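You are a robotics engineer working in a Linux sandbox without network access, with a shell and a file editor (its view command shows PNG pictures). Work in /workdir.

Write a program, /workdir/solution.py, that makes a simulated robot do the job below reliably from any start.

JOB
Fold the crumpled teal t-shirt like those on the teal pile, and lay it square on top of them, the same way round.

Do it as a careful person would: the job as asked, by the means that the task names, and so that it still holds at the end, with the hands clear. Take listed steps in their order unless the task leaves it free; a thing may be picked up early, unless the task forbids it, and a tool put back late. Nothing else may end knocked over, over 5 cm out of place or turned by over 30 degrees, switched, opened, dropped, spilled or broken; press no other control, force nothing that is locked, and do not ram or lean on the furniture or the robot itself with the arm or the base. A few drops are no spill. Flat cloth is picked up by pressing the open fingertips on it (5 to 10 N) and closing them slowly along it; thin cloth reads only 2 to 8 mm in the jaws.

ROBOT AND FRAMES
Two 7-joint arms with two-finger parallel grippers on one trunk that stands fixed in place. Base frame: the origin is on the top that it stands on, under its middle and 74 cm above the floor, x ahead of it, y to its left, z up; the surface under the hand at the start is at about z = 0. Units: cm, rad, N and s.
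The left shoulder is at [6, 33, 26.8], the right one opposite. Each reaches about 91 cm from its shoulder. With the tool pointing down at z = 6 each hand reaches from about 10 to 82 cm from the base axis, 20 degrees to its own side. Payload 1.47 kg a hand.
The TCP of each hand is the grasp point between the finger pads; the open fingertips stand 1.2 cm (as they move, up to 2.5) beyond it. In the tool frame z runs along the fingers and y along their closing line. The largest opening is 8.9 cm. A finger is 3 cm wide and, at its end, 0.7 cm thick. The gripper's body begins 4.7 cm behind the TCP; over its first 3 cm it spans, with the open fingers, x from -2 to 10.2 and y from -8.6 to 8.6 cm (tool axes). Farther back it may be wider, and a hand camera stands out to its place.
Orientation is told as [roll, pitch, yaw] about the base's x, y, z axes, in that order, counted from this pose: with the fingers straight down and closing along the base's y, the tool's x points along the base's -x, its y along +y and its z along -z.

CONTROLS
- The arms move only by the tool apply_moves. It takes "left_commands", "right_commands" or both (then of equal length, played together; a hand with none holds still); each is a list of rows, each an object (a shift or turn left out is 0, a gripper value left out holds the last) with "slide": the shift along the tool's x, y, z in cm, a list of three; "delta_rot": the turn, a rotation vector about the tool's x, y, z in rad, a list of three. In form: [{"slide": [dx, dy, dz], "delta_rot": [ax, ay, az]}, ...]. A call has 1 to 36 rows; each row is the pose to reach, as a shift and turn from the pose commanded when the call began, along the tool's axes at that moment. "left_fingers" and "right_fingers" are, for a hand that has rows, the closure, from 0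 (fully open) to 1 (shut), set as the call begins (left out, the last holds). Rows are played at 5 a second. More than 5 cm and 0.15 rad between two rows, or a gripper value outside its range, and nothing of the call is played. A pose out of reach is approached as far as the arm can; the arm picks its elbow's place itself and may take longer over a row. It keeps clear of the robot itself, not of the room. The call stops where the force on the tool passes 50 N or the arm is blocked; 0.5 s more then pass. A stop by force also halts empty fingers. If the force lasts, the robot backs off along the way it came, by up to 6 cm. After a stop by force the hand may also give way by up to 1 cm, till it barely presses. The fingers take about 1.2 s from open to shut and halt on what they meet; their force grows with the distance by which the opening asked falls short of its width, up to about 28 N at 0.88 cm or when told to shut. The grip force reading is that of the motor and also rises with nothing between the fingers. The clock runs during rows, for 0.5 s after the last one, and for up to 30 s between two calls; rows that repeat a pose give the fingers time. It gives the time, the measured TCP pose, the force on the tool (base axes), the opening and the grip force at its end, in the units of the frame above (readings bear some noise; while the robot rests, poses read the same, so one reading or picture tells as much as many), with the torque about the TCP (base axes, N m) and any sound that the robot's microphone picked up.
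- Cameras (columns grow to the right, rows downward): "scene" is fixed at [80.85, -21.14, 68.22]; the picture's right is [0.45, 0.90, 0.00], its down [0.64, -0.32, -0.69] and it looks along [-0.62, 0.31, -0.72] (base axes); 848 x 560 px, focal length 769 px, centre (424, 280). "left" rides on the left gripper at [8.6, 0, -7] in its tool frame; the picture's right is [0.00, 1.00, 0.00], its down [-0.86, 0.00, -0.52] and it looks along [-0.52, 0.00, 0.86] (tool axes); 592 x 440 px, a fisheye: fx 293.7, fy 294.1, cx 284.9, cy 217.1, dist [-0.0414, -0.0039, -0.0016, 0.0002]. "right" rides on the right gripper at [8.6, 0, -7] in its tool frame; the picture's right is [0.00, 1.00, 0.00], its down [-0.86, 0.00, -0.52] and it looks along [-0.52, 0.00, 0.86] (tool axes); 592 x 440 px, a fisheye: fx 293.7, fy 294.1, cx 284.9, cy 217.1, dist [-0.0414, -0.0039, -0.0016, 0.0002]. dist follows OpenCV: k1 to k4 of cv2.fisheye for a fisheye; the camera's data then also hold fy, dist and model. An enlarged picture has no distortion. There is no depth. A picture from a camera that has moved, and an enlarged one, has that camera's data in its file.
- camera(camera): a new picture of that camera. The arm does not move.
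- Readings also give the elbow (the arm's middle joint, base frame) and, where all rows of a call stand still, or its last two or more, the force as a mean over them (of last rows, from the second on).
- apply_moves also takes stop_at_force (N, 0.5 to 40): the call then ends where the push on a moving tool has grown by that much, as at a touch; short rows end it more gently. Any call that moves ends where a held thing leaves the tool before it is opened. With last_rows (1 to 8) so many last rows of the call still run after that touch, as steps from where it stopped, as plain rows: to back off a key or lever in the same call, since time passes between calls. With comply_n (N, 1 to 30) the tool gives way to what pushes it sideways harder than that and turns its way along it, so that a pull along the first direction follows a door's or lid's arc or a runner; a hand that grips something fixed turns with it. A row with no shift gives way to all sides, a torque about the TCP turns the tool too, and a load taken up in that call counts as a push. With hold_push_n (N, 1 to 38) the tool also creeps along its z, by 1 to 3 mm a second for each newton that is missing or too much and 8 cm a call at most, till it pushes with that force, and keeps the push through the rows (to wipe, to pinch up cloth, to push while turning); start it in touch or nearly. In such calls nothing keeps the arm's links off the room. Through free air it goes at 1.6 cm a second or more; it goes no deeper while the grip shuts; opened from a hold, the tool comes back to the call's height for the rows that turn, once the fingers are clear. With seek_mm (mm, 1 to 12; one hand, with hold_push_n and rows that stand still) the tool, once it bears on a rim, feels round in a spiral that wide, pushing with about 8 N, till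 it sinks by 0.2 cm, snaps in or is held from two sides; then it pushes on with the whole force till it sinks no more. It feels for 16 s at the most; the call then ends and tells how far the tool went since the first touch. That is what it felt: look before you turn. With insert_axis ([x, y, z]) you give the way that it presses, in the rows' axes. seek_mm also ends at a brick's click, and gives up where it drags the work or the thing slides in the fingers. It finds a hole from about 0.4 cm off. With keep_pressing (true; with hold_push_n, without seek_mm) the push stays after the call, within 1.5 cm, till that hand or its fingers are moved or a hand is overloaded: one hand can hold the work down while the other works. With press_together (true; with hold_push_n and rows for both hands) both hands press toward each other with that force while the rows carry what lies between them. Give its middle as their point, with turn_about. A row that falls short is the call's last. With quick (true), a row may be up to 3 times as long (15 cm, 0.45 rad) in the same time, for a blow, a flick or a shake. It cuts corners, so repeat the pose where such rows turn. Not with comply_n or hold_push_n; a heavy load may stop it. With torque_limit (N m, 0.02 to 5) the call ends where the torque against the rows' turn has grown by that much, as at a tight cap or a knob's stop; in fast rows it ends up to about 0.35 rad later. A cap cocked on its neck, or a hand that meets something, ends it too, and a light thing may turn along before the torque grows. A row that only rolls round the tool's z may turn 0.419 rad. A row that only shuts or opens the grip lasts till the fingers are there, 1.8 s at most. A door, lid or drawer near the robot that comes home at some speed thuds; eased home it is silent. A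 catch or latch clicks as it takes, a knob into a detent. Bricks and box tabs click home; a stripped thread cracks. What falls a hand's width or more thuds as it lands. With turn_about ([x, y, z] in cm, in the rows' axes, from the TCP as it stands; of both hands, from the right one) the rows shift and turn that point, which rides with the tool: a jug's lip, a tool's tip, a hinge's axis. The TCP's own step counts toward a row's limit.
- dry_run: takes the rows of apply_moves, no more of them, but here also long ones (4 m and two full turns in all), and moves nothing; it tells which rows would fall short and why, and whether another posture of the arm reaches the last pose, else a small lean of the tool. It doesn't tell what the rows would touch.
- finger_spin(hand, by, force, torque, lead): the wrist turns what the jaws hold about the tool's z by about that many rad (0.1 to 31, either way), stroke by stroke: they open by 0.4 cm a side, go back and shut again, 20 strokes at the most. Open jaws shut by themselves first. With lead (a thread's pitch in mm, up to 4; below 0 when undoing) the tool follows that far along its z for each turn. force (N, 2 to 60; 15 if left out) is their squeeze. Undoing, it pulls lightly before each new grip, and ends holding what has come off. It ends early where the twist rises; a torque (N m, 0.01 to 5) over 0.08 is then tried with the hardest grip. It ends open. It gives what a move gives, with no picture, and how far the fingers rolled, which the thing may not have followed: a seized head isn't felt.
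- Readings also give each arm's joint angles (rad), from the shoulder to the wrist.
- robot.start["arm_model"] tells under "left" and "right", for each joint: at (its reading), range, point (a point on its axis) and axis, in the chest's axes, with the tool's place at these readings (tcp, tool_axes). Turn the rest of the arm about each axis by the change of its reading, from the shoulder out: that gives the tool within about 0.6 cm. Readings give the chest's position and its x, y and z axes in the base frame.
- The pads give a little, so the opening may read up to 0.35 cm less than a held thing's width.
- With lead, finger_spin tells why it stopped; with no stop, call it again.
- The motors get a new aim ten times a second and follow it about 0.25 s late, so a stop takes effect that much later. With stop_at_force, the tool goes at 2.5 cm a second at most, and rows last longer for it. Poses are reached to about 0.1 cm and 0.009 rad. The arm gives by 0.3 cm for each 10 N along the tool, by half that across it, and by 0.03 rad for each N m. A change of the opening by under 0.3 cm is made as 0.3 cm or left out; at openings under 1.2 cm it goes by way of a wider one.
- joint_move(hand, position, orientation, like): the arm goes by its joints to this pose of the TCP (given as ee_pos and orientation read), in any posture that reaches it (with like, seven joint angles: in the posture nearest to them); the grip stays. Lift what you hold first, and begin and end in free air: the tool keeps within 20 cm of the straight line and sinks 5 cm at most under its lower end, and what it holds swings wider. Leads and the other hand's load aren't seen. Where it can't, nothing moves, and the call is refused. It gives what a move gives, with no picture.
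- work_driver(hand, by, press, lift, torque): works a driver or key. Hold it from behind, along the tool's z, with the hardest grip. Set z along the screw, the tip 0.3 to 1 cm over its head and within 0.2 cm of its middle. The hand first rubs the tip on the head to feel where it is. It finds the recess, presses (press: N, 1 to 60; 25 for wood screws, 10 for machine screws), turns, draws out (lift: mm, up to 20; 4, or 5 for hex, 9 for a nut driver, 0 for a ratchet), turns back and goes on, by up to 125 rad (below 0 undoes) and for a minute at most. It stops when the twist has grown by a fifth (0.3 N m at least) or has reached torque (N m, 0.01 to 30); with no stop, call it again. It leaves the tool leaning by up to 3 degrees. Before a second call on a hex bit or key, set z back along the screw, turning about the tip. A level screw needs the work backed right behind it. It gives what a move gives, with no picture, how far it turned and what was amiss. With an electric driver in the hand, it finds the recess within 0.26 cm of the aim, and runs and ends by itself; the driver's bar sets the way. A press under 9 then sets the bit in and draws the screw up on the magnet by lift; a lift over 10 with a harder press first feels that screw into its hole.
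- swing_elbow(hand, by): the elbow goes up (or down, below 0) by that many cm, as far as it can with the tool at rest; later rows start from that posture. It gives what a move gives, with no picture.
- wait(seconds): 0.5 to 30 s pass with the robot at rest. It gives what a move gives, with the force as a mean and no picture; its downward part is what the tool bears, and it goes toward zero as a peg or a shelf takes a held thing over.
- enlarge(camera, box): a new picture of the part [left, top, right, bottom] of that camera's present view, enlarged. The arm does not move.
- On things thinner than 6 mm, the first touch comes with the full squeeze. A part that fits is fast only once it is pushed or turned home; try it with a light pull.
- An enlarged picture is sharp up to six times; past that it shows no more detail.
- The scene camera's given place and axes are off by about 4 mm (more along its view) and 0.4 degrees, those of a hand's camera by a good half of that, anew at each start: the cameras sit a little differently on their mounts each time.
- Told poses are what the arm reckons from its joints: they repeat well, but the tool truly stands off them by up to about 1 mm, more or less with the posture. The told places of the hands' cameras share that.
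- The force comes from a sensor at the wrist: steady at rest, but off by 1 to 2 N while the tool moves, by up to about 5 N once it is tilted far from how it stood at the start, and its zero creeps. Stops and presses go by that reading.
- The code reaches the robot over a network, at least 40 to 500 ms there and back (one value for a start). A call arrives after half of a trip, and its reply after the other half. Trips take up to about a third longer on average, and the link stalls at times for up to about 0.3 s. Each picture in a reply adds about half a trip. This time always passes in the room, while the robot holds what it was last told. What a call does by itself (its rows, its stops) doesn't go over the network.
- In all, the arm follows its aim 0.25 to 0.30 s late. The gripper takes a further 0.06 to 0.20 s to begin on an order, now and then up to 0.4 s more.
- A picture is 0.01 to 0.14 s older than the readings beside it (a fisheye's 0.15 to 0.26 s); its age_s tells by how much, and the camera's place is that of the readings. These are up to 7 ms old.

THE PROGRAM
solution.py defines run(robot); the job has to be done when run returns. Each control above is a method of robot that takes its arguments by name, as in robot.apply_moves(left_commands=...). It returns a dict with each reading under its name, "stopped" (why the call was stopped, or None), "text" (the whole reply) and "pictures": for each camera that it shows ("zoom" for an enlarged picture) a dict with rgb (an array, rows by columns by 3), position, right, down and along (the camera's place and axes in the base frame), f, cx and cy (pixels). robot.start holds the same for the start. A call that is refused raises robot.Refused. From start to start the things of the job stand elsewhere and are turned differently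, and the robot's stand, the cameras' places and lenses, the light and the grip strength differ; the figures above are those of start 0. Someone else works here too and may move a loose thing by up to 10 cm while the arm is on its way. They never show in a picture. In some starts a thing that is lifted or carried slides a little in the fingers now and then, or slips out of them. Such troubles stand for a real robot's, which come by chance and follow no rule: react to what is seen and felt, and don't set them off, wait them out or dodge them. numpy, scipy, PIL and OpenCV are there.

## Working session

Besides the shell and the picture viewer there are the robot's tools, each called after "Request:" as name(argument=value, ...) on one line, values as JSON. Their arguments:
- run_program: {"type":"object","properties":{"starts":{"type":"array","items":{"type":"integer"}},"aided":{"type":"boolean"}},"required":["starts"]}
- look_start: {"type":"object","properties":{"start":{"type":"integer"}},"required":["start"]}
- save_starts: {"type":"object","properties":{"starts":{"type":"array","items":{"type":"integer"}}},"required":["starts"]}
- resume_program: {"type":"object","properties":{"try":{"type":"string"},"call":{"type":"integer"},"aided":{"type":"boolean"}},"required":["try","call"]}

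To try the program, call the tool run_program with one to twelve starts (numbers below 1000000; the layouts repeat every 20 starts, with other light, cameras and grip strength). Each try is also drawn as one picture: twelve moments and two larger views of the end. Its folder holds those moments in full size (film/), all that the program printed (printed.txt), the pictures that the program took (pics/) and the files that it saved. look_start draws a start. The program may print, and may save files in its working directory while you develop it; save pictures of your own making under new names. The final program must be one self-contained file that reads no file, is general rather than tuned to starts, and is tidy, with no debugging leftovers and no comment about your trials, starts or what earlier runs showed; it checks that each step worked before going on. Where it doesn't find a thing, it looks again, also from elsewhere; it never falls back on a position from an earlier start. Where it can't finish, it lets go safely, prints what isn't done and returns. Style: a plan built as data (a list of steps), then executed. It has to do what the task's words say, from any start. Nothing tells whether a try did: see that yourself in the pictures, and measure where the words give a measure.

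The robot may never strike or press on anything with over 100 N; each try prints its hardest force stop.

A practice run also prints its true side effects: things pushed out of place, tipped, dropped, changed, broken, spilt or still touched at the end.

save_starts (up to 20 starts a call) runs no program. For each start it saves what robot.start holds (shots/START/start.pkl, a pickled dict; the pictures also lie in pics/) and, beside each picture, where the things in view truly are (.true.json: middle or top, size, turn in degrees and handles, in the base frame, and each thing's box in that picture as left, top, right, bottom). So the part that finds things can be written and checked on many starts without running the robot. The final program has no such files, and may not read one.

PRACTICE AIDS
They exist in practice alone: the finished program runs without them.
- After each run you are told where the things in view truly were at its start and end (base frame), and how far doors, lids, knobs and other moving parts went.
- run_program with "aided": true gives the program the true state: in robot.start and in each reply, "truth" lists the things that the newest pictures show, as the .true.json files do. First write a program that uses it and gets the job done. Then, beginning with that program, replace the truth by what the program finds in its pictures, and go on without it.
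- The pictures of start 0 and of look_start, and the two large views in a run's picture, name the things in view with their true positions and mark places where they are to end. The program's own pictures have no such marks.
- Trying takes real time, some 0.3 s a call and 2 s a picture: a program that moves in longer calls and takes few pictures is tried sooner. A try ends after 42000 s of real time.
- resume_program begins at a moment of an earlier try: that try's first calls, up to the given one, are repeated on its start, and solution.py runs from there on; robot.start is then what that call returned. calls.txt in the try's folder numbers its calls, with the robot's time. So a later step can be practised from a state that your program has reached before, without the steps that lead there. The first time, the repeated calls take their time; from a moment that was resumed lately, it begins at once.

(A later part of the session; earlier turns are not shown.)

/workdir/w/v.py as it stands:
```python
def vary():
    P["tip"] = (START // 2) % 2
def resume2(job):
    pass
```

```bash
cd /workdir; for r in runs/086_start27[2459] runs/086_start28[03]; do echo ${r: -3} $(grep "^pins" $r/log.txt | sed 's/.*jaw//' | cut -c1-5) $(sed -n '/== lift_packet/,/== lay_down/p' $r/log.txt | grep -E '^#' | sed -n 4,7p | grep -o -E "F[-0-9.,]+ w[0-9.]+" | paste - - | tr '\n' ';'); done; grep -n "R7\|j7" /dev/null; sed -n '/== check_laid/,/== fold_near/p' runs/086_start278/log.txt | cut -c1-250 | head -5;  grep "out of reach" runs/086_start278/log.txt runs/086_start281/log.txt runs/082_start268/log.txt | sed -E 's/ F[^|]* j/ j/g' | cut -c1-420
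```

```text
272 8.88 F1.0,0.0,2.5 w8.92 F-1.5,-0.4,3.4 w8.96;F0.1,0.7,5.4 w8.92 F-1.6,0.1,4.3 w8.96;F0.9,0.7,12.7 w0.88 F-1.9,-1.4,10.7 w1.0;F0.9,0.8,12.8 w0.88 F-1.9,-1.2,10.8 w1.0;
274 8.77 F0.2,-1.1,4.0 w8.88 F-0.5,0.0,1.7 w8.76;F-0.1,0.1,6.4 w8.88 F-0.1,-0.4,2.4 w8.81;F0.2,0.8,19.0 w1.03 F-0.2,-0.2,5.5 w1.03;F0.2,0.1,17.9 w1.03 F-0.3,-0.1,5.8 w1.03;
275 8.9 F1.3,-0.1,2.7 w8.93 F-0.9,-0.4,2.8 w8.93;F0.0,0.4,4.2 w8.93 F-0.7,0.2,4.2 w8.97;F0.5,0.4,7.2 w0.74 F-1.8,-2.0,10.7 w1.36;F0.5,0.4,7.2 w0.74 F-2.0,-1.4,10.9 w0.9;
279 8.89 F0.5,0.5,1.1 w8.83 F-0.4,0.7,1.8 w8.9;F1.0,-0.4,2.7 w8.9 F-0.1,0.2,3.3 w8.9;F0.6,0.9,6.7 w0.8 F0.2,-0.9,5.6 w0.83;F0.6,0.7,6.9 w0.8 F0.3,-1.0,5.6 w0.83;
280 8.9 F1.0,0.9,1.6 w8.87 F-0.5,0.7,2.1 w8.91;F0.3,-0.1,3.0 w8.91 F-0.9,1.0,3.6 w8.97;F1.3,0.1,5.2 w0.87 F-1.6,-1.6,11.1 w1.04;F1.4,0.0,5.9 w0.87 F-1.5,-1.5,11.0 w1.01;
283 8.9 F0.9,-0.1,2.5 w8.88 F-1.1,0.3,1.6 w8.88;F1.0,0.1,3.4 w8.88 F-0.4,0.0,3.3 w8.88;F0.9,-0.9,11.5 w0.85 F0.0,0.0,5.6 w0.85;F1.3,-1.6,8.8 w0.85 F0.2,0.1,6.0 w0.85;
== check_laid
#60 t=109 apply 59.7,21.4,26.1 o0.50,0.01,1.57 F-0.7,0.0,0.4 w3.07 g0 j3.1,-1.0,-2.3,0.6,-0.5,2.2,-1.1 e33,31,40 | 59.6,-36.9,15.2 o-0.50,0.00,-1.57 F-0.3,-0.1,0.2 w3.04 g0 j0.3,0.9,-0.7,1.1,0.4,1.8,-1.9 e31,-28,43
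#61 t=113 joint 59.6,21.3,32.0 o0.00,0.00,1.57 F-0.1,-0.1,0.8 w3.07 g0 j0.2,0.2,0.0,1.5,-0.0,1.4,-1.4 e18,30,54 | 59.6,-36.9,15.2 o-0.50,0.00,-1.57 F-0.4,0.1,0.1 w3.04 g0 j0.3,0.9,-0.7,1.1,0.4,1.8,-1.9 e31,-28,43
#62 t=116 apply 41.4,21.6,37.9 o-0.00,0.35,1.57 F-0.1,-0.2,0.2 w8.89 g0 j0.2,-0.4,-0.1,2.1,0.3,1.5,-1.5 e-1,34,56 | 41.5,-35.7,38.0 o0.00,0.35,-1.57 F-0.4,0.0,0.1 w8.84 g0 j0.6,-0.5,-0.7,2.0,0.0,1.6,-1.6 e-1,-42,54
flat Frame(origin=array([58.16, 25.8 ]), u=array([ 1., -0.])) len 65.9 med 66.8 collar -14.059540289571586 -14.059540289571586 sides [[-32.3, 0.5], [-40.7, 0.1], [-42.7, -0.2], [-36.4, -0.0], [-35.0, 0.0], [-33.3, -0.1], [-32.9, 0.5]]
runs/086_start278/log.txt:#97 t=173 apply 31.6,-9.2,19.1 o0.00,-0.00,1.56 j-0.9,-0.5,1.8,2.0,0.5,1.1,-0.9 e1,19,53 | 55.9,-9.4,16.6 o0.00,0.01,-1.58 j1.0,0.4,-0.6,1.8,0.2,1.0,-1.3 e17,-22,52 left hand out of reach, approached as far as the arm can: row 1 (row 1: the arm would meet the other arm; short by 0.6 cm and 0.0 rad)
runs/086_start278/log.txt:#98 t=174 apply 31.6,-9.2,19.1 o0.01,-0.00,1.56 j-0.9,-0.5,1.8,2.0,0.5,1.1,-0.9 e1,19,53 | 55.9,-9.4,16.6 o0.00,0.01,-1.58 j1.0,0.4,-0.6,1.8,0.2,1.0,-1.3 e17,-22,52 left hand out of reach, approached as far as the arm can: row 1 (row 1: the arm would meet the other arm; short by 3.8 cm and 0.0 rad)
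runs/086_start281/log.txt:#60 t=119 apply 59.5,10.9,15.2 o0.50,-0.00,1.57 j0.5,1.0,-0.6,0.8,0.6,1.9,-1.4 e31,21,38 | 59.5,-49.6,24.8 o-0.50,0.00,-1.57 j2.8,-1.0,-2.7,0.4,-0.5,2.2,-1.8 e33,-40,38 right hand out of reach, approached as far as the arm can: row 3 (row 3: the arm is stretched; short by 1.3 cm and 0.0 rad)
runs/082_start268/log.txt:#150 t=249 apply 25.0,62.8,22.0 o-0.30,0.00,1.57 j-0.3,-0.7,-0.8,2.6,-0.2,0.9,-2.4 e-10,32,52 | 26.5,37.7,20.2 o-0.23,-0.04,1.76 j1.5,1.2,-0.7,0.4,0.5,1.5,2.6 e12,-5,34 right hand out of reach, approached as far as the arm can: row 3 (row 3: the arm is stretched; short by 1.8 cm and 0.0 rad)
```

```bash
cd /workdir && wc -l src/*.py w/v.py w/e.py && cat src/a_head.py src/b_poses.py src/c_arms.py
```

```text
   23 src/a_head.py
  145 src/b_poses.py
  258 src/c_arms.py
  141 src/d_see.py
   25 src/dev0.py
  120 src/e_read.py
  483 src/f_job.py
    4 w/v.py
   11 w/e.py
 1210 total
"""Fold the crumpled teal t-shirt and lay it square on the teal pile.

The shirt is hung up by a cuff and the hem corner below it, and laid face down beside the pile.
Both sides are folded in and the hem is folded up. The packet is then lifted by its fold, which
turns it face up as it is laid on the pile. Lengths are in cm, in the base frame.
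"""
from contextlib import suppress
from dataclasses import dataclass

import cv2
import numpy as np
from scipy.ndimage import map_coordinates
from scipy.spatial.transform import Rotation


class Trouble(Exception):
    """A step did not work."""


class Flaw(Trouble):
    """A step worked, but not neatly."""


# ------------------------------------------------------------------ poses
HANDS = ("left", "right")
SIDE = {"left": 1, "right": -1}
SHOULDER = {hand: np.array([6.0, 33.0 * side, 26.8]) for hand, side in SIDE.items()}
EASY_POSTURE = {"left": [0.5, -0.4, -0.1, 2.1, 0.2, 1.3, -1.2], "right": [0.2, -0.4, -0.2, 2.1, 0.0, 1.5, -1.5]}
DOWN = np.diag([-1.0, 1.0, -1.0])              # the tool's axes at zero roll, pitch and yaw
UP = np.array([0.0, 0.0, 1.0])
CAMERA = np.array([8.6, 0.0, -7.0])            # in the tool frame
WIDEST = 8.9
TIPS = 2.5                                     # shut fingertips beyond the TCP
WRIST = 24.7                                   # behind the TCP
ARM = 62.5                                     # from shoulder to wrist, nearly straight
HAND_BALLS = np.array([[0, 0, 0, 3], [0, 3, -8, 4.5], [0, -3, -8, 4.5], [*CAMERA, 2.3], [0, 0, -17, 5.5]])


def unit(v):
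    return np.asarray(v, float) / np.linalg.norm(v)


def left_of(v):
    return np.array([-v[1], v[0]])


def heading(v):
    return np.arctan2(v[1], v[0])


def xyz(xy, z):
    return np.array([xy[0], xy[1], z], float)


def turn(rotvec):
    return Rotation.from_rotvec(rotvec).as_matrix()


def upright(yaw):
    return turn(UP * yaw) @ DOWN


def closing_along(hand, line):
    """Upright axes whose fingers close along a level line, in the range that the wrist likes."""
    yaw = (heading(line) - np.pi / 2) * SIDE[hand] % np.pi
    return upright(yaw * SIDE[hand])


def lean(axes, toward, angle):
    """Tip the fingers toward a level direction."""
    return turn(np.cross(unit(xyz(toward, 0)), UP) * angle) @ axes


def strain(hand, tcp, axes):
    """How far from the shoulder the wrist has to be for this pose."""
    way = tcp - WRIST * axes[:, 2] - SHOULDER[hand]
    along = way @ axes[:, 2]
    return np.hypot(along, np.linalg.norm(way - along * axes[:, 2]) - 7.6)


def tips_at(hand, point, axes, toward=None):
    """The pose with the shut fingertips at a point, leaning as far as the arm's reach demands."""
    toward = point - SHOULDER[hand] if toward is None else toward
    for angle in np.arange(0, 1.31, 0.02):
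        leaning = lean(axes, toward, angle)
        tcp = point - TIPS * leaning[:, 2]
        if strain(hand, tcp, leaning) <= ARM:
            break
    for arm, shoulder in SHOULDER.items():
        room = 25 if arm == hand else 16
        while tcp[2] < 22 and np.linalg.norm((tcp - WRIST * leaning[:, 2] - shoulder)[:2]) < room and leaning[2, 2] < -0.8:
            leaning = lean(leaning, shoulder - point, 0.02)
            tcp = point - TIPS * leaning[:, 2]
    return tcp, leaning


def reaches(hand, point, axes):
    return strain(hand, *tips_at(hand, point, axes)) <= ARM


def arc(hand, start, end, axes, tilt, z, rise=0.8, spin=0.0):
    """Poses that swing the fingertips over a fold line; z holds the first and last height."""
    radius, way = np.linalg.norm(end - start) / 2, []
    for part in np.linspace(0, 1, 9)[1:]:
        place = start + (end - start) * (1 - np.cos(np.pi * part)) / 2
        height = np.interp(part, [0, 0.5], z) + rise * radius * np.sin(np.pi * part)
        way.append(tips_at(hand, xyz(place, height), lean(turn(UP * spin * min(1, 2 * part)) @ axes, start - end, tilt * part ** 0.5)))
    return way


def tips_beyond(opening):
    return np.interp(opening, [2.7, 4.0, 5.3, 7.1, WIDEST], [TIPS, 2.4, 2.25, 1.85, 1.2])


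def pinch_pose(hand, xy, axes, opening, floor):
    """The pose with the open fingertips astride a place and the lowest of them at a height."""
    sideways = left_of(axes[:2, 1])
    sideways = sideways * np.sign(sideways @ (xy - SHOULDER[hand][:2]))
    _, axes = tips_at(hand, xyz(xy, floor + 0.5), axes, sideways)
    drop = abs(axes[2, 1]) * (opening / 2 + 0.5) + abs(axes[2, 0]) * 1.2
    return xyz(xy, floor + drop) - tips_beyond(opening) * axes[:, 2], axes


def rows_through(starts, ways, step):
    """Cut each hand's way into equally many rows that are short enough to be played."""
    rows = {hand: [starts[hand]] for hand in ways}
    for goals in zip(*ways.values()):
        legs = {}
        for hand, (tcp, axes) in zip(ways, goals):
            here, now = rows[hand][-1]
            legs[hand] = here, now, tcp - here, Rotation.from_matrix(axes @ now.T).as_rotvec()
        count = max(max(np.linalg.norm(shift) / step, np.linalg.norm(spin) / 0.13) for _, _, shift, spin in legs.values())
        for part in np.linspace(0, 1, int(count) + 2)[1:]:
            for hand, (here, now, shift, spin) in legs.items():
                rows[hand].append((here + shift * part, turn(spin * part) @ now))
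    return {hand: way[1:] for hand, way in rows.items()}


def hand_gap(one, other):
    """The free space between two hands in these poses."""
    a, b = (tcp + HAND_BALLS[:, :3] @ axes.T for tcp, axes in (one, other))
    return (np.linalg.norm(a[:, None] - b, axis=2) - HAND_BALLS[:, 3] - HAND_BALLS[:, 3:]).min()


@dataclass
class Frame:
    """Level axes on the table: u across the shirt, v along it toward its collar."""
    origin: np.ndarray
    u: np.ndarray

    @property
    def v(self):
        return left_of(self.u)

    def place(self, a, b):
        return self.origin + a * self.u + b * self.v

    def local(self, xy):
        return (xy - self.origin) @ np.column_stack([self.u, self.v])

    def axes(self, hand):
        """Upright, closing along u, with the camera on the side of the other hand."""
        return upright(heading(self.u) + SIDE[hand] * np.pi / 2)


BASE = Frame(np.zeros(2), np.array([1.0, 0.0]))


# ------------------------------------------------------------------ arms
class Arms:
    """The robot's controls in terms of base-frame poses, with a watch on what the hands hold."""

    def __init__(self, robot):
        self.robot = robot
        self.state = robot.start
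        self.holding = set()
        self.trail = []                        # both hands' poses since the cloth was taken

    def pose(self, hand):
        angles = self.state[hand + "_orientation"]
        return np.array(self.state[hand + "_ee_pos"], float), Rotation.from_euler("xyz", angles).as_matrix() @ DOWN

    def tips(self, hand):
        tcp, axes = self.pose(hand)
        return tcp + TIPS * axes[:, 2]

    def has_cloth(self, hand):
        return self.state[hand + "_gripper_width"] > 0.02

    def play(self, rows, opening=None, **call):
        """One call of apply_moves; rows maps hands to lists of poses."""
        poses = [rows.get(hand) or [self.pose(hand)] * max(map(len, rows.values())) for hand in HANDS]
        gap_now = hand_gap(*map(self.pose, HANDS))
        if min(map(hand_gap, *poses)) < min(0.5, gap_now - 0.1):
            raise Trouble("the hands would meet")
        for hand, way in rows.items():
            tcp, axes = self.pose(hand)
            call[hand + "_commands"] = [{"slide": (axes.T @ (p - tcp)).tolist(),
                                         "delta_rot": Rotation.from_matrix(axes.T @ r).as_rotvec().tolist()} for p, r in way]
            if opening is not None:
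                call[hand + "_fingers"] = 1 - opening / WIDEST
        self.trail = self.trail + [tuple(map(self.pose, HANDS))] if self.holding else []
        self.state = self.robot.apply_moves(**call)
        if self.holding and not self.state["stopped"]:
            self.trail += list(zip(*poses))[1::2]
        lost = {hand for hand in self.holding if not self.has_cloth(hand)}
        self.holding -= lost
        if lost:
            raise Trouble("the cloth slipped out of the " + " and ".join(sorted(lost)) + " hand")
        if self.state["stopped"]:
            raise Trouble("a move was stopped: " + str(self.state["stopped"]))

    def move(self, ways, opening=None, step=4.5, rest=0):
        """Take the hands through their lists of poses; a row that falls short is passed over."""
        misses = 0
        while True:
            rows = rows_through({hand: self.pose(hand) for hand in ways}, ways, step)
            rows = {hand: way + way[-1:] * rest for hand, way in rows.items()}
            count = len(next(iter(rows.values())))
            self.play({hand: way[:36] for hand, way in rows.items()}, opening)
            done = min(count, 36)
            if "out of reach" in self.state["text"]:
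                misses += 1
                off = np.max([[np.linalg.norm(p - self.pose(hand)[0]) for p, _ in way[:36]] for hand, way in rows.items()], 0)
                done = len(off) - np.argmin(off[::-1])
                if off.min() > 3 or misses > 5:
                    raise Trouble("a pose is out of reach")
            if done >= count - rest:
                return
            ways = {hand: way[done:count - rest] for hand, way in rows.items()}
            opening, step = None, step + 0.1

    def grip(self, hands, opening, rows):
        self.play({hand: [self.pose(hand)] * rows for hand in hands}, opening)

    def put_back(self):
        """Carry what is still held back the way it came, let go, and raise the hands."""
        held, self.holding = self.holding, set()
        if held and self.trail:
            self.move(dict(zip(HANDS, zip(*self.trail[::-1]))))
        Release(opening=5).do(self)

    def withdraw(self):
        """End with empty hands clear of the work, as far as the arms still can."""
        for step in (self.put_back, lambda: self.grip(HANDS, WIDEST, 4), lambda: self.unwind("left"), lambda: self.unwind("right")):
            with suppress(Trouble, self.robot.Refused):
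                step()

    def unwind(self, hand, posture=None):
        """Raise an empty hand and take it by its joints to an easy posture, if the other arm leaves room."""
        tcp, axes = self.pose(hand)
        way = tcp[:2] - SHOULDER[hand][:2]
        place = SHOULDER[hand][:2] + unit(way) * np.clip(np.linalg.norm(way), 35, 55)
        with suppress(Trouble, self.robot.Refused):
            if tcp[2] < 24:
                self.move({hand: [(xyz(tcp, 26), axes)]})
            self.state = self.robot.joint_move(hand=hand, position=[*place, 32.0], like=posture or EASY_POSTURE[hand],
                                               orientation=[0, 0, SIDE[hand] * np.pi / 2])

    def awkward(self, hand):
        joints = self.state[hand + "_joint angles"]
        return abs(joints[1]) > 1.2 or abs(joints[2]) > 1.2 or abs(joints[4]) > 1.6 or not 0 < joints[5] < 2.6

    def feel(self, hand, point, axes):
        """The height of what lies a little below a point."""
        self.move({hand: [tips_at(hand, point + rise * UP, axes) for rise in (8, 0)]}, 0)
        self.play({hand: [self.pose(hand)] * 20}, hold_push_n=4)
        height = self.tips(hand)[2] + 0.1
        self.move({hand: [tips_at(hand, point + 15 * UP, axes)]})
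        return height

    def picture(self, hand):
        return self.robot.camera(camera=hand)["pictures"][hand]

    def close_up(self, hand, point, half):
        """An enlarged picture of what lies within `half` of a point."""
        whole = self.picture(hand)
        u, v = project(whole, point)
        size = half * whole["f"] / np.linalg.norm(point - whole["position"])
        box = np.clip([u - size, v - size, u + size, v + size], 0, whole["rgb"].shape[1::-1] * 2)
        return self.robot.enlarge(camera=hand, box=box.astype(int).tolist())["pictures"]["zoom"]

    def hover(self, spots, frame, height=38):
        """Hold the open hands' cameras over places on the table, as near as they reach."""
        ways = {}
        for hand, spot in spots.items():
            if self.awkward(hand):
                self.unwind(hand)
            axes = lean(frame.axes(hand), -SIDE[hand] * frame.v, 0.35)
            tcp = xyz(spot - (axes @ CAMERA)[:2], height)
            while strain(hand, tcp, axes) > ARM - 1:
                tcp = tcp - xyz(unit((tcp - SHOULDER[hand])[:2]), 0)
            ways[hand] = [(tcp, axes)]
        self.move(ways, WIDEST, rest=1)

    def look(self, spots, frame):
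        self.hover(spots, frame)
        return [self.picture(hand) for hand in spots]

    def run(self, steps):
        for step in steps:
            step.do(self)


@dataclass
class Move:
    """Take the hands through lists of poses."""
    ways: dict
    opening: float = None
    step: float = 4.5
    rest: int = 0

    def do(self, arms):
        arms.move(self.ways, self.opening, self.step, self.rest)


@dataclass
class Pinch:
    """Come down on the cloth and shut the fingers, again if they catch too little or too much."""
    spots: dict                                # hand: (place, tool axes)
    opening: float
    floor: float = 0.05                        # the height of the lowest fingertip
    deeper: float = 0.15
    thinnest: float = 0.0
    thickest: float = 2.0
    inward: tuple = (0, 0)                     # the way to more cloth
    rake: bool = False                         # the finger on that side stays in place
    shirt: object = None                       # as it was seen; it must still lie there

    def do(self, arms):
        floor, further = dict.fromkeys(self.spots, self.floor), 0
        for attempt in range(4):
            opening = self.opening + 2 * further
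            poses = {hand: pinch_pose(hand, xy + np.multiply(self.inward, further), axes, opening, floor[hand])
                     for hand, (xy, axes) in self.spots.items() if hand not in arms.holding}
            if attempt:
                arms.grip(poses, 4, 1)
            arms.move({hand: [(tcp + 5 * UP, axes)] for hand, (tcp, axes) in poses.items()}, opening, rest=1)
            if self.shirt and not all(self.shirt.still_in(arms.picture(hand)) for hand in poses):
                raise Trouble("the shirt has been moved")
            arms.play({hand: [(tcp + rise * UP, axes) for rise in (2.5, 0)] for hand, (tcp, axes) in poses.items()}, stop_at_force=20)
            rise = max(0, tips_beyond(4.4) - tips_beyond(opening))
            closing = np.minimum(np.arange(1, opening * 0.67 + 3) / (opening * 0.67), 1)
            shift = xyz(unit(self.inward), 0) * opening / 2 if self.rake else 0
            arms.play({hand: [(tcp + rise * min(1, 2 * part) * UP + part * shift, axes) for part in closing]
                       for hand, (tcp, axes) in poses.items()}, 0)
            weak = [hand for hand in poses if arms.has_cloth(hand) and arms.state[hand + "_grip_force"] < 15]
            if weak:
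                arms.grip(weak, 0, 3)
            for hand in poses:
                width = arms.state[hand + "_gripper_width"]
                if not arms.has_cloth(hand):
                    floor[hand] -= self.deeper
                elif self.thinnest < width < self.thickest or attempt == 3:
                    arms.holding.add(hand)
                elif width >= self.thickest:
                    floor[hand] += 0.7 * self.deeper
            if arms.holding >= set(self.spots):
                return
            further = min(further + (1 if self.thinnest else 0.25), 2)
        raise Trouble("the fingers did not catch the cloth")


@dataclass
class Gather:
    """Add the cloth that lies ahead to what the hands hold: one finger pins, the other reaches out and draws in."""
    pins: dict                                 # hand: (place, tool axes)
    ahead: np.ndarray
    opening: float

    def poses(self, openings, slope, floor):
        """The hands' poses at these openings; the reaching finger is at the floor when wide open, the pinning one higher by the slope."""
        ways = {}
        for hand, (place, axes) in self.pins.items():
            tcp, axes = pinch_pose(hand, place + self.ahead * self.opening / 2, lean(axes, -self.ahead, slope / self.opening), self.opening, floor)
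            ways[hand] = [(tcp - xyz(self.ahead * (self.opening - max(w, 0.9)) / 2, 0) - (tips_beyond(w) - tips_beyond(self.opening)) * axes[:, 2], axes)
                          for w in openings]
        return ways

    def do(self, arms):
        held = {hand: arms.state[hand + "_gripper_width"] for hand in self.pins}
        openings = np.clip(np.arange(1.5, self.opening + 4.5, 1.5), 0, self.opening)
        for floor in (0, -0.15, -0.3):
            arms.holding.clear()
            for opening in np.linspace(0, self.opening, 5)[1:]:
                arms.move(self.poses([opening], -1.6, P["pin"]), opening)
            arms.play(rows_through({hand: arms.pose(hand) for hand in HANDS}, self.poses([self.opening], P["pin"], floor), 1), stop_at_force=20)
            arms.move(self.poses(self.opening - openings, P["pin"], floor), 0)
            arms.grip(HANDS, 0, 3)
            if all(arms.state[hand + "_gripper_width"] > width + 0.1 for hand, width in held.items()):
                arms.holding.update(self.pins)
                return
        raise Trouble("the shoulders were not caught")


@dataclass
class Tauten:
    """Draw the hands apart till the pull of the cloth between them has grown by so much."""
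    pull: float
    shares: tuple = (1, 1)                     # cm a step, for the left and the right hand
    most: int = 8

    def do(self, arms):
        line = unit(xyz(arms.pose("left")[0] - arms.pose("right")[0], 0))
        pulls = []
        for _ in range(self.most):
            pulls.append(np.subtract(arms.state["right_ft_force"], arms.state["left_ft_force"]) @ line / 2)
            if pulls[-1] - min(pulls) > self.pull:
                return
            arms.move({hand: [(arms.pose(hand)[0] + SIDE[hand] * share * line, arms.pose(hand)[1])]
                       for hand, share in zip(HANDS, self.shares)})


@dataclass
class Release:
    """Open the fingers a little, draw them out of the cloth and rise."""
    hands: tuple = HANDS
    opening: float = 3.1

    def do(self, arms):
        arms.holding -= set(self.hands)
        arms.grip(self.hands, self.opening, 2 if self.opening < 4 else 4)
        poses = {hand: arms.pose(hand) for hand in self.hands}
        arms.move({hand: [(tcp - 4 * axes[:, 2] + rise * UP, axes) for rise in (0.5, 8)] for hand, (tcp, axes) in poses.items()})
```

```bash
cd /workdir && sed -n 1,420p src/f_job.py
```

```text
# ------------------------------------------------------------------ the job
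SEARCH = [((45, 34), (45, -14)), ((65, 35), (60, -10)), ((30, 55), (30, -45)), ((55, 60), (55, -45))]
SHIRT_LENGTH = 67
DESCENT = [(60, 0.3), (50, 0.3), (38, 0.3), (24, 0.3), (23, 0.1), (22, -0.1), (14, -0.05), (2.5, 0)]
P = dict(clear=2.9, keep=1, flap=10.5, back=17.2, depth=0.7, out=8.0, far_cuff=16.2, far_hem=15.7, tau=0.3, tau2=0.0, h2=40, off=dict(left=1.2, right=-0.8), grip=(12.4, 12), lift=18, let=4, tilt2=0.3, ahead=0.022, label=-1.6, over=0.42, flip=3.5, half=11.7, open=6, spin=0.785, stretch=0.7, drag=1.05, stop=24.5, sweeps=[[(-3, -8), (-3, 8), (-7, -8), (-7, 8)], [(-5, -10), (-5, 0), (-5, 10)]], push=4, behind=1.1, pin=0.9, outside=0.8, drop=27, tilt=0.35, turn=-1, run=9.5, deep=10.2, hem_in=0.6, hem_side=2.0, hem_jaw=3.6, hem_lean=0.1, brush=1.5, unskew=[(24, 1), (23, 0.33), (22, -0.33), (14, -0.17)], low=1.7, stroke=4.5, scene=False)


class Job:
    """What is known of the pile and the shirt."""

    def __init__(self, robot):
        self.arms = Arms(robot)
        self.pile = self.bench = self.blob = self.flat = None
        self.attempt = 0

    def see_pile(self, pile, height=None):
        """Measure the pile from two places above it."""
        for _ in range(3):
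            frame = Frame(pile.frame.origin, pile.frame.u * np.sign(pile.frame.u[0]))
            pics = [self.arms.look({"left": frame.place(a, 4)}, frame)[0] for a in (-5, 5)]
            top = height or np.median(relief(pics, frame.origin, 7, 1.5)[1])
            view = TopView(pics, top - 0.5)
            blobs = [blob for blob in view.blobs() if blob.print_area > 20]
            if blobs:
                blob = min(blobs, key=lambda blob: np.linalg.norm(blob.middle - frame.origin))
                pile = Pile.of(blob, top)
                pile.label = view.label(pile.frame.origin, (self.pile or pile).frame.u)
                if blob.whole:
                    xy, heights = relief(pics, pile.label.place(-11, 0), 10, 0.8)
                    pile.collar = np.percentile(heights[(abs(pile.label.local(xy) - (-11, 0)) < (2.5, 8)).all(-1)], 80)
                    print("collar height %.1f top %.1f" % (pile.collar, top))
                    save_pics("pile%03d" % self.arms.robot.n, pics)
                    return pile
        raise Trouble("the pile could not be measured")

    def see_shirt(self, middle, half, z=0.6):
        """Look down on both ends of the shirt; look further afield if it isn't wholly in view."""
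        frame, pics = self.bench, []
        for attempt in range(len(SEARCH) + 2):
            pics += self.arms.look({hand: middle + SIDE[hand] * (half + 5 * (attempt % 3)) * frame.v for hand in HANDS}, frame)
            blobs = TopView(pics, z).blobs(self.pile)
            if blobs and blobs[0].whole:
                self.blob = blobs[0]
                save_pics("look%03d" % self.arms.robot.n, pics)
                return self.blob
            middle = blobs[0].middle if blobs else np.mean(SEARCH[attempt % len(SEARCH)], 0)
        raise Trouble("the shirt was not found")

    def collar_end(self, view, low, high):
        """The part of the shirt that lies between two corners on the bench."""
        places = self.bench.local(view.xy)
        view.teal &= ((low < places) & (places < high)).all(-1)
        blobs = view.blobs(self.pile)
        if not blobs:
            raise Trouble("the collar does not show")
        return blobs[0]

    def see_flat(self, length, z=0.6):
        middle = (self.flat.frame.place(-15, -length / 2) if self.flat else self.bench.place(-2, -length / 2))
        self.flat = Flat(self.see_shirt(middle, max(length / 2 - 10, 10), z), self.bench)
        return self.flat


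def survey(job):
    """Find the pile and the heap, and choose the place beside the pile where the folding is done."""
    pics = []
    for hand in HANDS:
        job.arms.unwind(hand)
    for spots in SEARCH:
        pics += job.arms.look(dict(zip(HANDS, np.array(spots, float))), BASE)
        blobs = sorted(TopView(pics, 2).blobs(), key=lambda blob: -blob.print_area * blob.fill)
        if len(blobs) > 1 and blobs[0].print_area > 40:
            break
    else:
        raise Trouble("the pile and the shirt were not both found")
    pile = job.pile = job.see_pile(Pile.of(blobs[0], 2))
    job.height = job.arms.feel("left", xyz(pile.frame.place(-8, 0), pile.top + 1.8), pile.frame.axes("left"))
    print("felt", job.height)
    job.blob = max(blobs[1:], key=lambda blob: blob.area)
    robot = pile.frame.local(BASE.origin)
    job.bench = Frame(pile.frame.place(min(robot[0] + 43.5, pile.length / 2 - 12),
                                       min(robot[1] + 26, -pile.width / 2 - 5.5)), pile.frame.u)
    print("pile", pile, "bench", job.bench)
    return []


def take_cuff(job):
    arms, bench = job.arms, job.bench
    heap = Heap(job.see_shirt(job.blob.middle, 12))
    pics = []
    for a, b in ((5, 0), (0, 2), (-5, 0)):
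        spots = {"left": heap.cuff + a * bench.u + b * bench.v}
        arms.hover(spots if pics else {**spots, "right": heap.hem - 30 * bench.v}, bench, 26)
        pics.append(arms.close_up("left", xyz(heap.cuff, 5), 9))
    if not job.blob.still_in(arms.picture("left")):
        raise Trouble("the shirt has been moved")
    crest, uphill, height = sleeve_crest(pics, heap.cuff)
    print("cuff", heap.cuff, crest, height, "hem", heap.hem)
    job.heap = heap
    axes = closing_along("left", unit(uphill + 1.7 * heap.inward))
    return [Pinch({"left": (crest + 0.3 * uphill, axes)}, 4.0, height - P["depth"], deeper=0.5, thinnest=0.13, thickest=0.38, shirt=job.blob),
            Move({"left": [tips_at("left", xyz(crest, height + 6), axes),
                           tips_at("left", xyz(crest - 16 * bench.u + 4 * bench.v, 17.5), axes)]})]


def take_hem(job):
    heap = job.heap
    return [Pinch({"right": (heap.hem, closing_along("right", heap.inward))}, 4.4, 0.3)]


def spreading(job):
    """The hands' ways that lift the cuff till the collar swings free, and only then spread the side."""
    stations = {"left": [(-6, -12, 62, job.twist), (-6, -6, 62, job.twist), (-10, 6, 61, job.twist)],
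                "right": [(6, -28, 20), (-6, -42, 35), (-10, -44.5, 69)]}
    return {hand: [holding_up(hand, job.bench, *station) for station in stations[hand]] for hand in HANDS}


def hang(job):
    arms, bench, job.twist = job.arms, job.bench, -1.3
    first = {"left": xyz(bench.place(-8, -12), 32), "right": xyz(arms.tips("right")[:2] - 4 * bench.v, 8)}
    return [Move({hand: [tips_at(hand, first[hand], arms.pose(hand)[1])] + way for hand, way in spreading(job).items()}, rest=2),
            Tauten(0.55)]


def hang_again(job):
    """After a bad lay-out, lift the shirt once more with the cuff twisted further."""
    if not job.attempt:
        return []
    job.twist = -1.7
    first = {"left": (0, -10, 38), "right": (4, -50, 18)}
    return [Move({hand: [holding_up(hand, job.bench, *first[hand])] + way for hand, way in spreading(job).items()}, rest=2)]


def span_of(arms):
    return np.linalg.norm(arms.tips("left") - arms.tips("right"))


def check_hang(job):
    job.span = span_of(job.arms)
    print("span", job.span)
    if not 48 < job.span < 62:
        raise Trouble("the shirt does not hang by one side")


def holding_up(hand, bench, a, b, height, twist=0):
    """The pose of a hand that holds the shirt up; high up it leans toward the other one."""
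    axes = lean(turn(UP * twist) @ bench.axes(hand), -SIDE[hand] * bench.v, np.clip((height - 35) / 45, 0, 0.7))
    return tips_at(hand, xyz(bench.place(a, b), height), axes)


def descent(bench, ends, stations, nearest, twist=0):
    """Ways that roll the hanging shirt out on the table till the hands are at their ends.

    Each station is the left hand's height and a skew. With a skew, the collar's end comes down
    first and hangs in under its hand. The left hand's twist holds the shoulder open till it lies.
    """
    ways = {hand: [] for hand in HANDS}
    for left, skew in stations:
        way = np.array([np.cos(skew), -np.sin(skew)])
        heights = left, max(left + (ends["right"] - ends["left"]) @ way, 2.5)
        for hand, height, limit, turned in zip(HANDS, heights, nearest, (twist * np.interp(left, [14, 24], [0, 1]), 0)):
            a, b = ends[hand] - P["drag"] * height * way
            ways[hand].append(holding_up(hand, bench, max(a, limit), b, height, turned))
    return ways


def lay_out(job):
    """Lay the shirt down away from the robot, and raise the side that the hands hold."""
    bench, span, out = job.bench, job.span - 1, P["out"]
    job.ends = {"left": np.array([32.3, -10.8]), "right": np.array([32.3 - out, -10.8 - np.sqrt(span ** 2 - out ** 2)])}
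    down = descent(bench, job.ends, DESCENT, bench.local(BASE.origin)[0] + np.array([23, 16]), job.twist)
    return [Move({hand: down[hand][:1] for hand in HANDS}, rest=2),
            Move({hand: down[hand][1:] for hand in HANDS}),
            Move({hand: way[:4] for hand, way in over_far_side(job, P["far_cuff"], 0).items()}, step=3, rest=1)]


def over_far_side(job, crease, tilt):
    """The hands' arcs over the far side's crease, which lies so far across the bench at the shoulder."""
    bench, creases = job.bench, {"left": crease, "right": P["far_hem"]}
    return {hand: arc(hand, bench.place(a, b), bench.place(2 * creases[hand] - a, b), bench.axes(hand), tilt, (2, 2))
            for hand, (a, b) in job.ends.items()}


def find_crease(job):
    """Place the far side's crease by the collar's near tip, and check that its far tip lies open."""
    pics = [job.arms.picture("left")]
    save_pics("mid%03d" % job.arms.robot.n, pics)
    outline = job.bench.local(job.collar_end(TopView(pics, 0.6, shut=True), (-16, -15), (13, 10)).outline)
    near, far = topmost(outline, -16, -2), topmost(outline, 3, 10)
    job.crease = np.clip(21.3 + near @ (0.7, 0.5), 12, 18.5)
    print("collar at", near, far, job.crease)
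    if near[1] - far[1] > 2.5:
        raise Flaw("a shoulder lies folded over")


def fold_far_side(job):
    ways = over_far_side(job, job.crease, 0.35)
    return [Move({hand: way[4:] for hand, way in ways.items()}, step=3), Release()]


def take_far_side(job):
    """Pinch the far side's crease at both ends and lift the shirt by it; curls fall out as it hangs."""
    flat, frame = job.flat, job.flat.frame
    hem, shoulder = flat.ends(-2)
    along = {"left": shoulder - 2, "right": hem + (7.5 if job.attempt else 3)}
    spots = {hand: (frame.place(-1.2, b), lean(frame.axes(hand), -frame.u, 0.15)) for hand, b in along.items()}
    job.ends = {"left": np.array([13, along["left"] - flat.top]), "right": np.array([13, along["right"] - flat.top + 1.5])}
    return [Pinch(spots, 4.4, 0.0, thinnest=0.3, inward=-frame.u, shirt=flat.blob),
            Move(descent(job.bench, job.ends, [(10, 0), (33, 0), (40, 0)], (-21, -21)), rest=4), Tauten(0.55, (0.5, 0.5))]


def lay_again(job):
    bench, ends = job.bench, job.ends
    ends["right"] = ends["left"] - (0, span_of(job.arms) - 0.5)
    down = descent(bench, ends, [(38, 0), (32, 0), (22, 0), (12, 0)], (-21, -21))
    for hand in HANDS:
        down[hand].append(tips_at(hand, xyz(bench.place(*ends[hand]), 1.5), lean(bench.axes(hand), -bench.u, 0.5)))
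    return [Move(down), Release()]


def see_spread(job):
    job.flat = None
    tell(job.see_flat(66))


def check_face_down(job):
    see_spread(job)
    flat = job.flat
    if not 56 < flat.length < 74 or flat.blob.print_area > 10 or np.ptp(flat.sides(flat.top - 35)) < 32:
        raise Trouble("the shirt does not lie spread out face down")


def check_laid(job):
    check_face_down(job)
    if job.flat.top - np.median([job.flat.ends(a)[0] for a in range(-30, -2)]) < SHIRT_LENGTH - 0.6:
        raise Flaw("the hem is curled")


def tell(flat):
    print("flat", flat.frame, "len %.1f" % flat.length, "med %.1f" % (flat.top - np.median([flat.ends(a)[0] for a in range(-20, -2)])), "collar", flat.neck(), flat.collar(), "sides", [np.round(flat.sides(b), 1).tolist() for b in np.arange(-6, flat.end, -9)])


def fold_near_side(job):
    """Pinch the near shoulder and hem corner, and fold that side over so that the collar is in the middle."""
    flat = job.flat
    frame = flat.frame
    collar = flat.collar()
    job.width = np.clip(-2 * collar, job.pile.width - 1, job.pile.width + 0.7)
    corner = flat.sides(flat.end + 4)[0]
    places = {"left": (collar - 21, flat.ends(collar - 21)[1] - 2.5), "right": (corner + 1.2, flat.ends(corner + 2)[0] + 2.5)}
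    print("near", places, "width", job.width)
    spots, over = {}, {}
    for hand, (a, b) in places.items():
        spots[hand] = frame.place(a, b), lean(frame.axes(hand), frame.u, 0.1)
        b += SIDE[hand] * P["stretch"]
        over[hand] = arc(hand, frame.place(a, b), frame.place(-2 * (job.width + P["off"][hand]) - a, b), frame.axes(hand), 0.4, (0.8, 1.5), 0.7)
    return [Pinch(spots, 4.4, 0.1, shirt=flat.blob), Move(over, step=2.5), Release()]


def fold_sleeve(job):
    """Turn in what the near sleeve sticks out beyond the side."""
    flat = job.flat
    frame = flat.frame
    side = -job.width
    cuff = flat.sticking_out(side)
    print("cuff", cuff, "side", side)
    if cuff is None:
        return []
    start, end = frame.place(*cuff), frame.place(flat.collar() + P["flip"], flat.top - 17)
    return [Pinch({"left": (start, lean(frame.axes("left"), frame.u, 0.1))}, 4.0, 0.1, shirt=flat.blob),
            Move({"left": arc("left", start, end, frame.axes("left"), 0.4, (1, 2.5), 0.6)}, step=3), Release(("left",))]


def check_strip(job):
    flat = job.see_flat(66)
    tell(flat)
    if abs(np.ptp(flat.sides(flat.end + 10)) - job.width) > 6:
        raise Trouble("the sides are not folded in")


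def check_sleeve(job):
    check_strip(job)
    flat = job.flat
    if flat.sticking_out(min(-job.width, flat.sides(flat.top - 35)[0]) - 0.5) is not None:
        raise Flaw("a sleeve sticks out")


def bring_hem_nearer(job):
    """Make a pleat across the strip, so that the left hand reaches its hem; folding the hem up pulls it out again."""
    flat = job.flat
    frame = flat.frame
    carry, upright_hand = 9, astride("left", frame.v, 0.1)
    while carry < 24 and strain("left", xyz(frame.place(2 - job.width, flat.end + carry - 1), TIPS), upright_hand) > ARM:
        carry += 1
    print("carry", carry); job.carry = carry
    spots, above, over, b = {}, {}, {}, flat.end + min(19, 26 - carry / 2)
    for hand, side in zip(HANDS, flat.sides(b)):
        start = frame.place(side + 1.2 * SIDE[hand], b)
        spots[hand] = start, lean(frame.axes(hand), SIDE[hand] * frame.u, 0.1)
        above[hand] = [tips_at(hand, xyz(start + SIDE[hand] * (4 * frame.v - 2 * frame.u), 18), frame.axes(hand))]
        over[hand] = arc(hand, start, start + carry * frame.v, frame.axes(hand), 0, (1, 2.5), 0.8)
    return [Move(above, 4.4),
            Pinch(spots, 4.4, 0.0, shirt=flat.blob), Move(over, step=3), Release()]


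def astride(hand, forward, tilt):
    """Tool axes for holding an edge that lies square to a level direction, leaning that way."""
    return lean(upright(heading(forward) + np.pi / 2 + (0.2 if hand == "right" else 0)), forward, tilt)


def shoulder_places(flat):
    """For each hand, the point on the strip's shoulder seam where it is to be held."""
    centre = np.mean([flat.sides(flat.top - b) for b in (9, 14, 19)])
    across = {hand: centre - SIDE[hand] * P["half"] for hand in HANDS}
    return {hand: flat.frame.place(a, flat.ends(a)[1]) for hand, a in across.items()}


def fold_up_hem(job):
    """Pinch the strip's hem corners and carry them to just short of its shoulders."""
    flat, arms = job.flat, job.arms
    frame = flat.frame
    job.pile = job.see_pile(job.pile, job.height - 0.2)
    arms.unwind("left", [-0.4, -0.3, -0.2, 2.0, 0.0, 1.4, -2.0])
    arms.unwind("right")
    spots, over = {}, {}
    for (hand, seam), side in zip(shoulder_places(flat).items(), flat.sides(flat.end + 4)):
        start = frame.place(side + P["hem_side"] * SIDE[hand], flat.ends(side + 2 * SIDE[hand])[0] + P["hem_in"])
        end = frame.place(frame.local(seam)[0], flat.top - P["deep"])
        axes = astride(hand, frame.v, 0)
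        spots[hand] = start, lean(axes, frame.v, P["hem_lean"])
        over[hand] = arc(hand, start, end, axes, 0.65 if hand == "left" else 0.1, (1, 4), 30 / np.linalg.norm(end - start))[:-1]
        over[hand] += [tips_at(hand, xyz(end, z), axes) for z in (3.5, 1.3)]
    approach = {"left": [tips_at("left", xyz(spots["left"][0] + 35 * frame.v, 22), frame.axes("left"))],
                "right": [tips_at("right", xyz(spots["right"][0], 22), frame.axes("right"))]}
    return [Move(approach, 4.4), Pinch(spots, P["hem_jaw"], 0.0, thinnest=0.13, inward=0.5 * frame.v, shirt=flat.blob), Move(over, step=3.5, rest=1), Peek()]


def holding_shoulders(stations):
    """Both hands' ways through (place between the hands, height, level direction faced, forward lean)."""
    return {hand: [tips_at(hand, xyz(centre + SIDE[hand] * P["half"] * left_of(forward), height), astride(hand, forward, tilt))
                   for centre, height, forward, tilt in stations] for hand in HANDS}


def lift_packet(job):
    """Gather the shoulders in beside the hem, lift the packet, and turn it to hang face forward over the pile."""
    flat, pile = job.flat, job.pile
    u, v = pile.frame.u, flat.frame.v
    seams = shoulder_places(flat)
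    pins = {hand: flat.frame.place(flat.frame.local(seam)[0], flat.top - P["deep"]) for hand, seam in seams.items()}
    jaw = min(max((seams[hand] - pins[hand]) @ v for hand in HANDS) + P["outside"], WIDEST)
    middle, above = sum(pins.values()) / 2, pile.frame.place(0, -3)
    print("pins", pins, "seams", seams, "jaw", jaw)
    stations = [(middle - 2 * v, 10, v, 0), (middle - 8 * v, 24, v, 0), (middle - 10 * v + 3 * u, 35, unit(3 * v + u), 0),
                ((middle + above) / 2 + 2 * u, 37, unit(v + 3 * u), 0), (above, 37, u, 0.2)]
    return [Gather({hand: (pin, astride(hand, v, 0)) for hand, pin in pins.items()}, v, jaw), Peek(), Move(holding_shoulders(stations), rest=3)]


def over_pile(job, path):
    """The hands' ways through (distance short of the pile's fold, height above its top, forward lean)."""
    pile, top = job.pile, job.height - 0.2
    frame = Frame(pile.frame.place(pile.length / 2, 0), pile.frame.u)
    stations = []
    for short, height, tilt in path:
        while not reaches("right", xyz(frame.place(-short, -P["half"]), top + height), astride("right", frame.u, tilt)):
            short += 0.25
        stations.append((frame.place(-short, 0), top + height, frame.u, tilt))
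    return holding_shoulders(stations)


def lay_down_packet(job):
    """Swing the packet's fold out over the pile's far end, and draw it back as it is laid down.

    The further the hands' reach falls short of that end, the longer is the backswing.
    """
    pile, u, drop, stop, tilt = job.pile, job.pile.frame.u, P["drop"], P["stop"], P["tilt"]
    out = over_pile(job, [(P["turn"], drop + 3, 0.4)])
    back = np.clip(1.2 * (pile.length / 2 - pile.frame.local(out["left"][0][0][:2])[0]), 0, P["run"])
    print("back", back)
    swing = [(P["run"], 0)] * bool(back > 1) + [(0, 0), (0, 4.5), (0, 9)]
    start = {hand: [(tcp - xyz((P["run"] - back) * u, 0), axes)] for hand, [(tcp, axes)] in out.items()}
    swing = {hand: [(tcp - xyz(short * u, sink), axes) for short, sink in swing] for hand, [(tcp, axes)] in out.items()}
    return [Move(start, rest=8), Move(swing, step=4.8), Peek(),
            Move(over_pile(job, [(stop - 17, 16.5, 0.3), (stop - 10, 11, 0.3), (stop - 4, 6.5, tilt), (stop, 3, tilt)]), step=3)]


def tip_collar_back(job):
    """Let go, and pass the fingers low over the shoulders, to tip back a collar that has stayed on the chest."""
    frame = job.pile.frame
    if P["tip"]:
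        job.arms.holding.clear()
        job.arms.grip(HANDS, 5, 4)
        path = [(-6.7, 11.7, 4.2, 0.2), (-6.7, 10.5, 3.6, 0.15), (-10.5, 10.5, 3.2, 0.05), (-14, 10.5, 2.6, 0), (-15, 10.5, 9, 0)]
        return [Move({hand: [tips_at(hand, xyz(frame.place(a, b * side), job.height + z), astride(hand, frame.u, tilt)) for a, b, z, tilt in path]
                      for hand, side in SIDE.items()}, step=2), Peek()]
    path = [(-3.3, 8), (-3.6, 3.2), (-8, 3.2), (-11, 4), (-11, 9)]
    ways = {hand: [tips_at(hand, xyz(frame.place(a, 9.5 * side), job.height + z), astride(hand, frame.u, 0.3)) for a, z in path]
            for hand, side in SIDE.items()}
    return [Release(opening=6), Peek(), Move({hand: way[:1] for hand, way in ways.items()}, 0, rest=2), Move({hand: way[1:] for hand, way in ways.items()}, step=2), Peek()]


def draw_shoulders(job):
    """Take the shoulders alone and draw them back till the print lies over the pile's; the fold rolls up to the pile's end."""
    frame, label = job.pile.frame, job.packet.label
    u, (a, b) = frame.u, P["grip"]
    spots, ways = {}, {}
    for hand, side in SIDE.items():
        seen = max(frame.local(label.place(-a, side * b))[0], job.pile.length / 2 - P["stop"] - 3.5)
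        start, end = frame.place(seen, side * b), frame.place(P["label"] - a, side * (b + 0.2))
        spots[hand] = start - 2.4 * u, astride(hand, u, 0.15)
        path = [(start, 4, 0.15)] + [(end + P["ahead"] * h ** 2 * u, h, P["tilt2"]) for h in np.linspace(P["lift"], P["let"], 4)]
        ways[hand] = [tips_at(hand, xyz(place, job.height + z), astride(hand, u, tilt)) for place, z, tilt in path]
    return [Move({hand: [tips_at(hand, xyz(place, 22), axes)] for hand, (place, axes) in spots.items()}, 4.8),
            Pinch(spots, 4.8, job.height + P["over"], deeper=0.05, inward=2 * u, rake=True), Peek(), Move(ways, step=2), Release(opening=5.5)]


def see_packet(job):
    job.arms.move({"right": [(xyz(job.bench.place(-5, -20), 30), astride("right", job.pile.frame.u, 0))]})
    job.packet = job.see_pile(job.pile)
    lab = job.packet.label
    print("label", job.pile.frame.local(lab.origin) - job.pile.frame.local(job.pile.label.origin), "%.1f" % np.degrees(heading(lab.u) - heading(job.pile.frame.u)))
```

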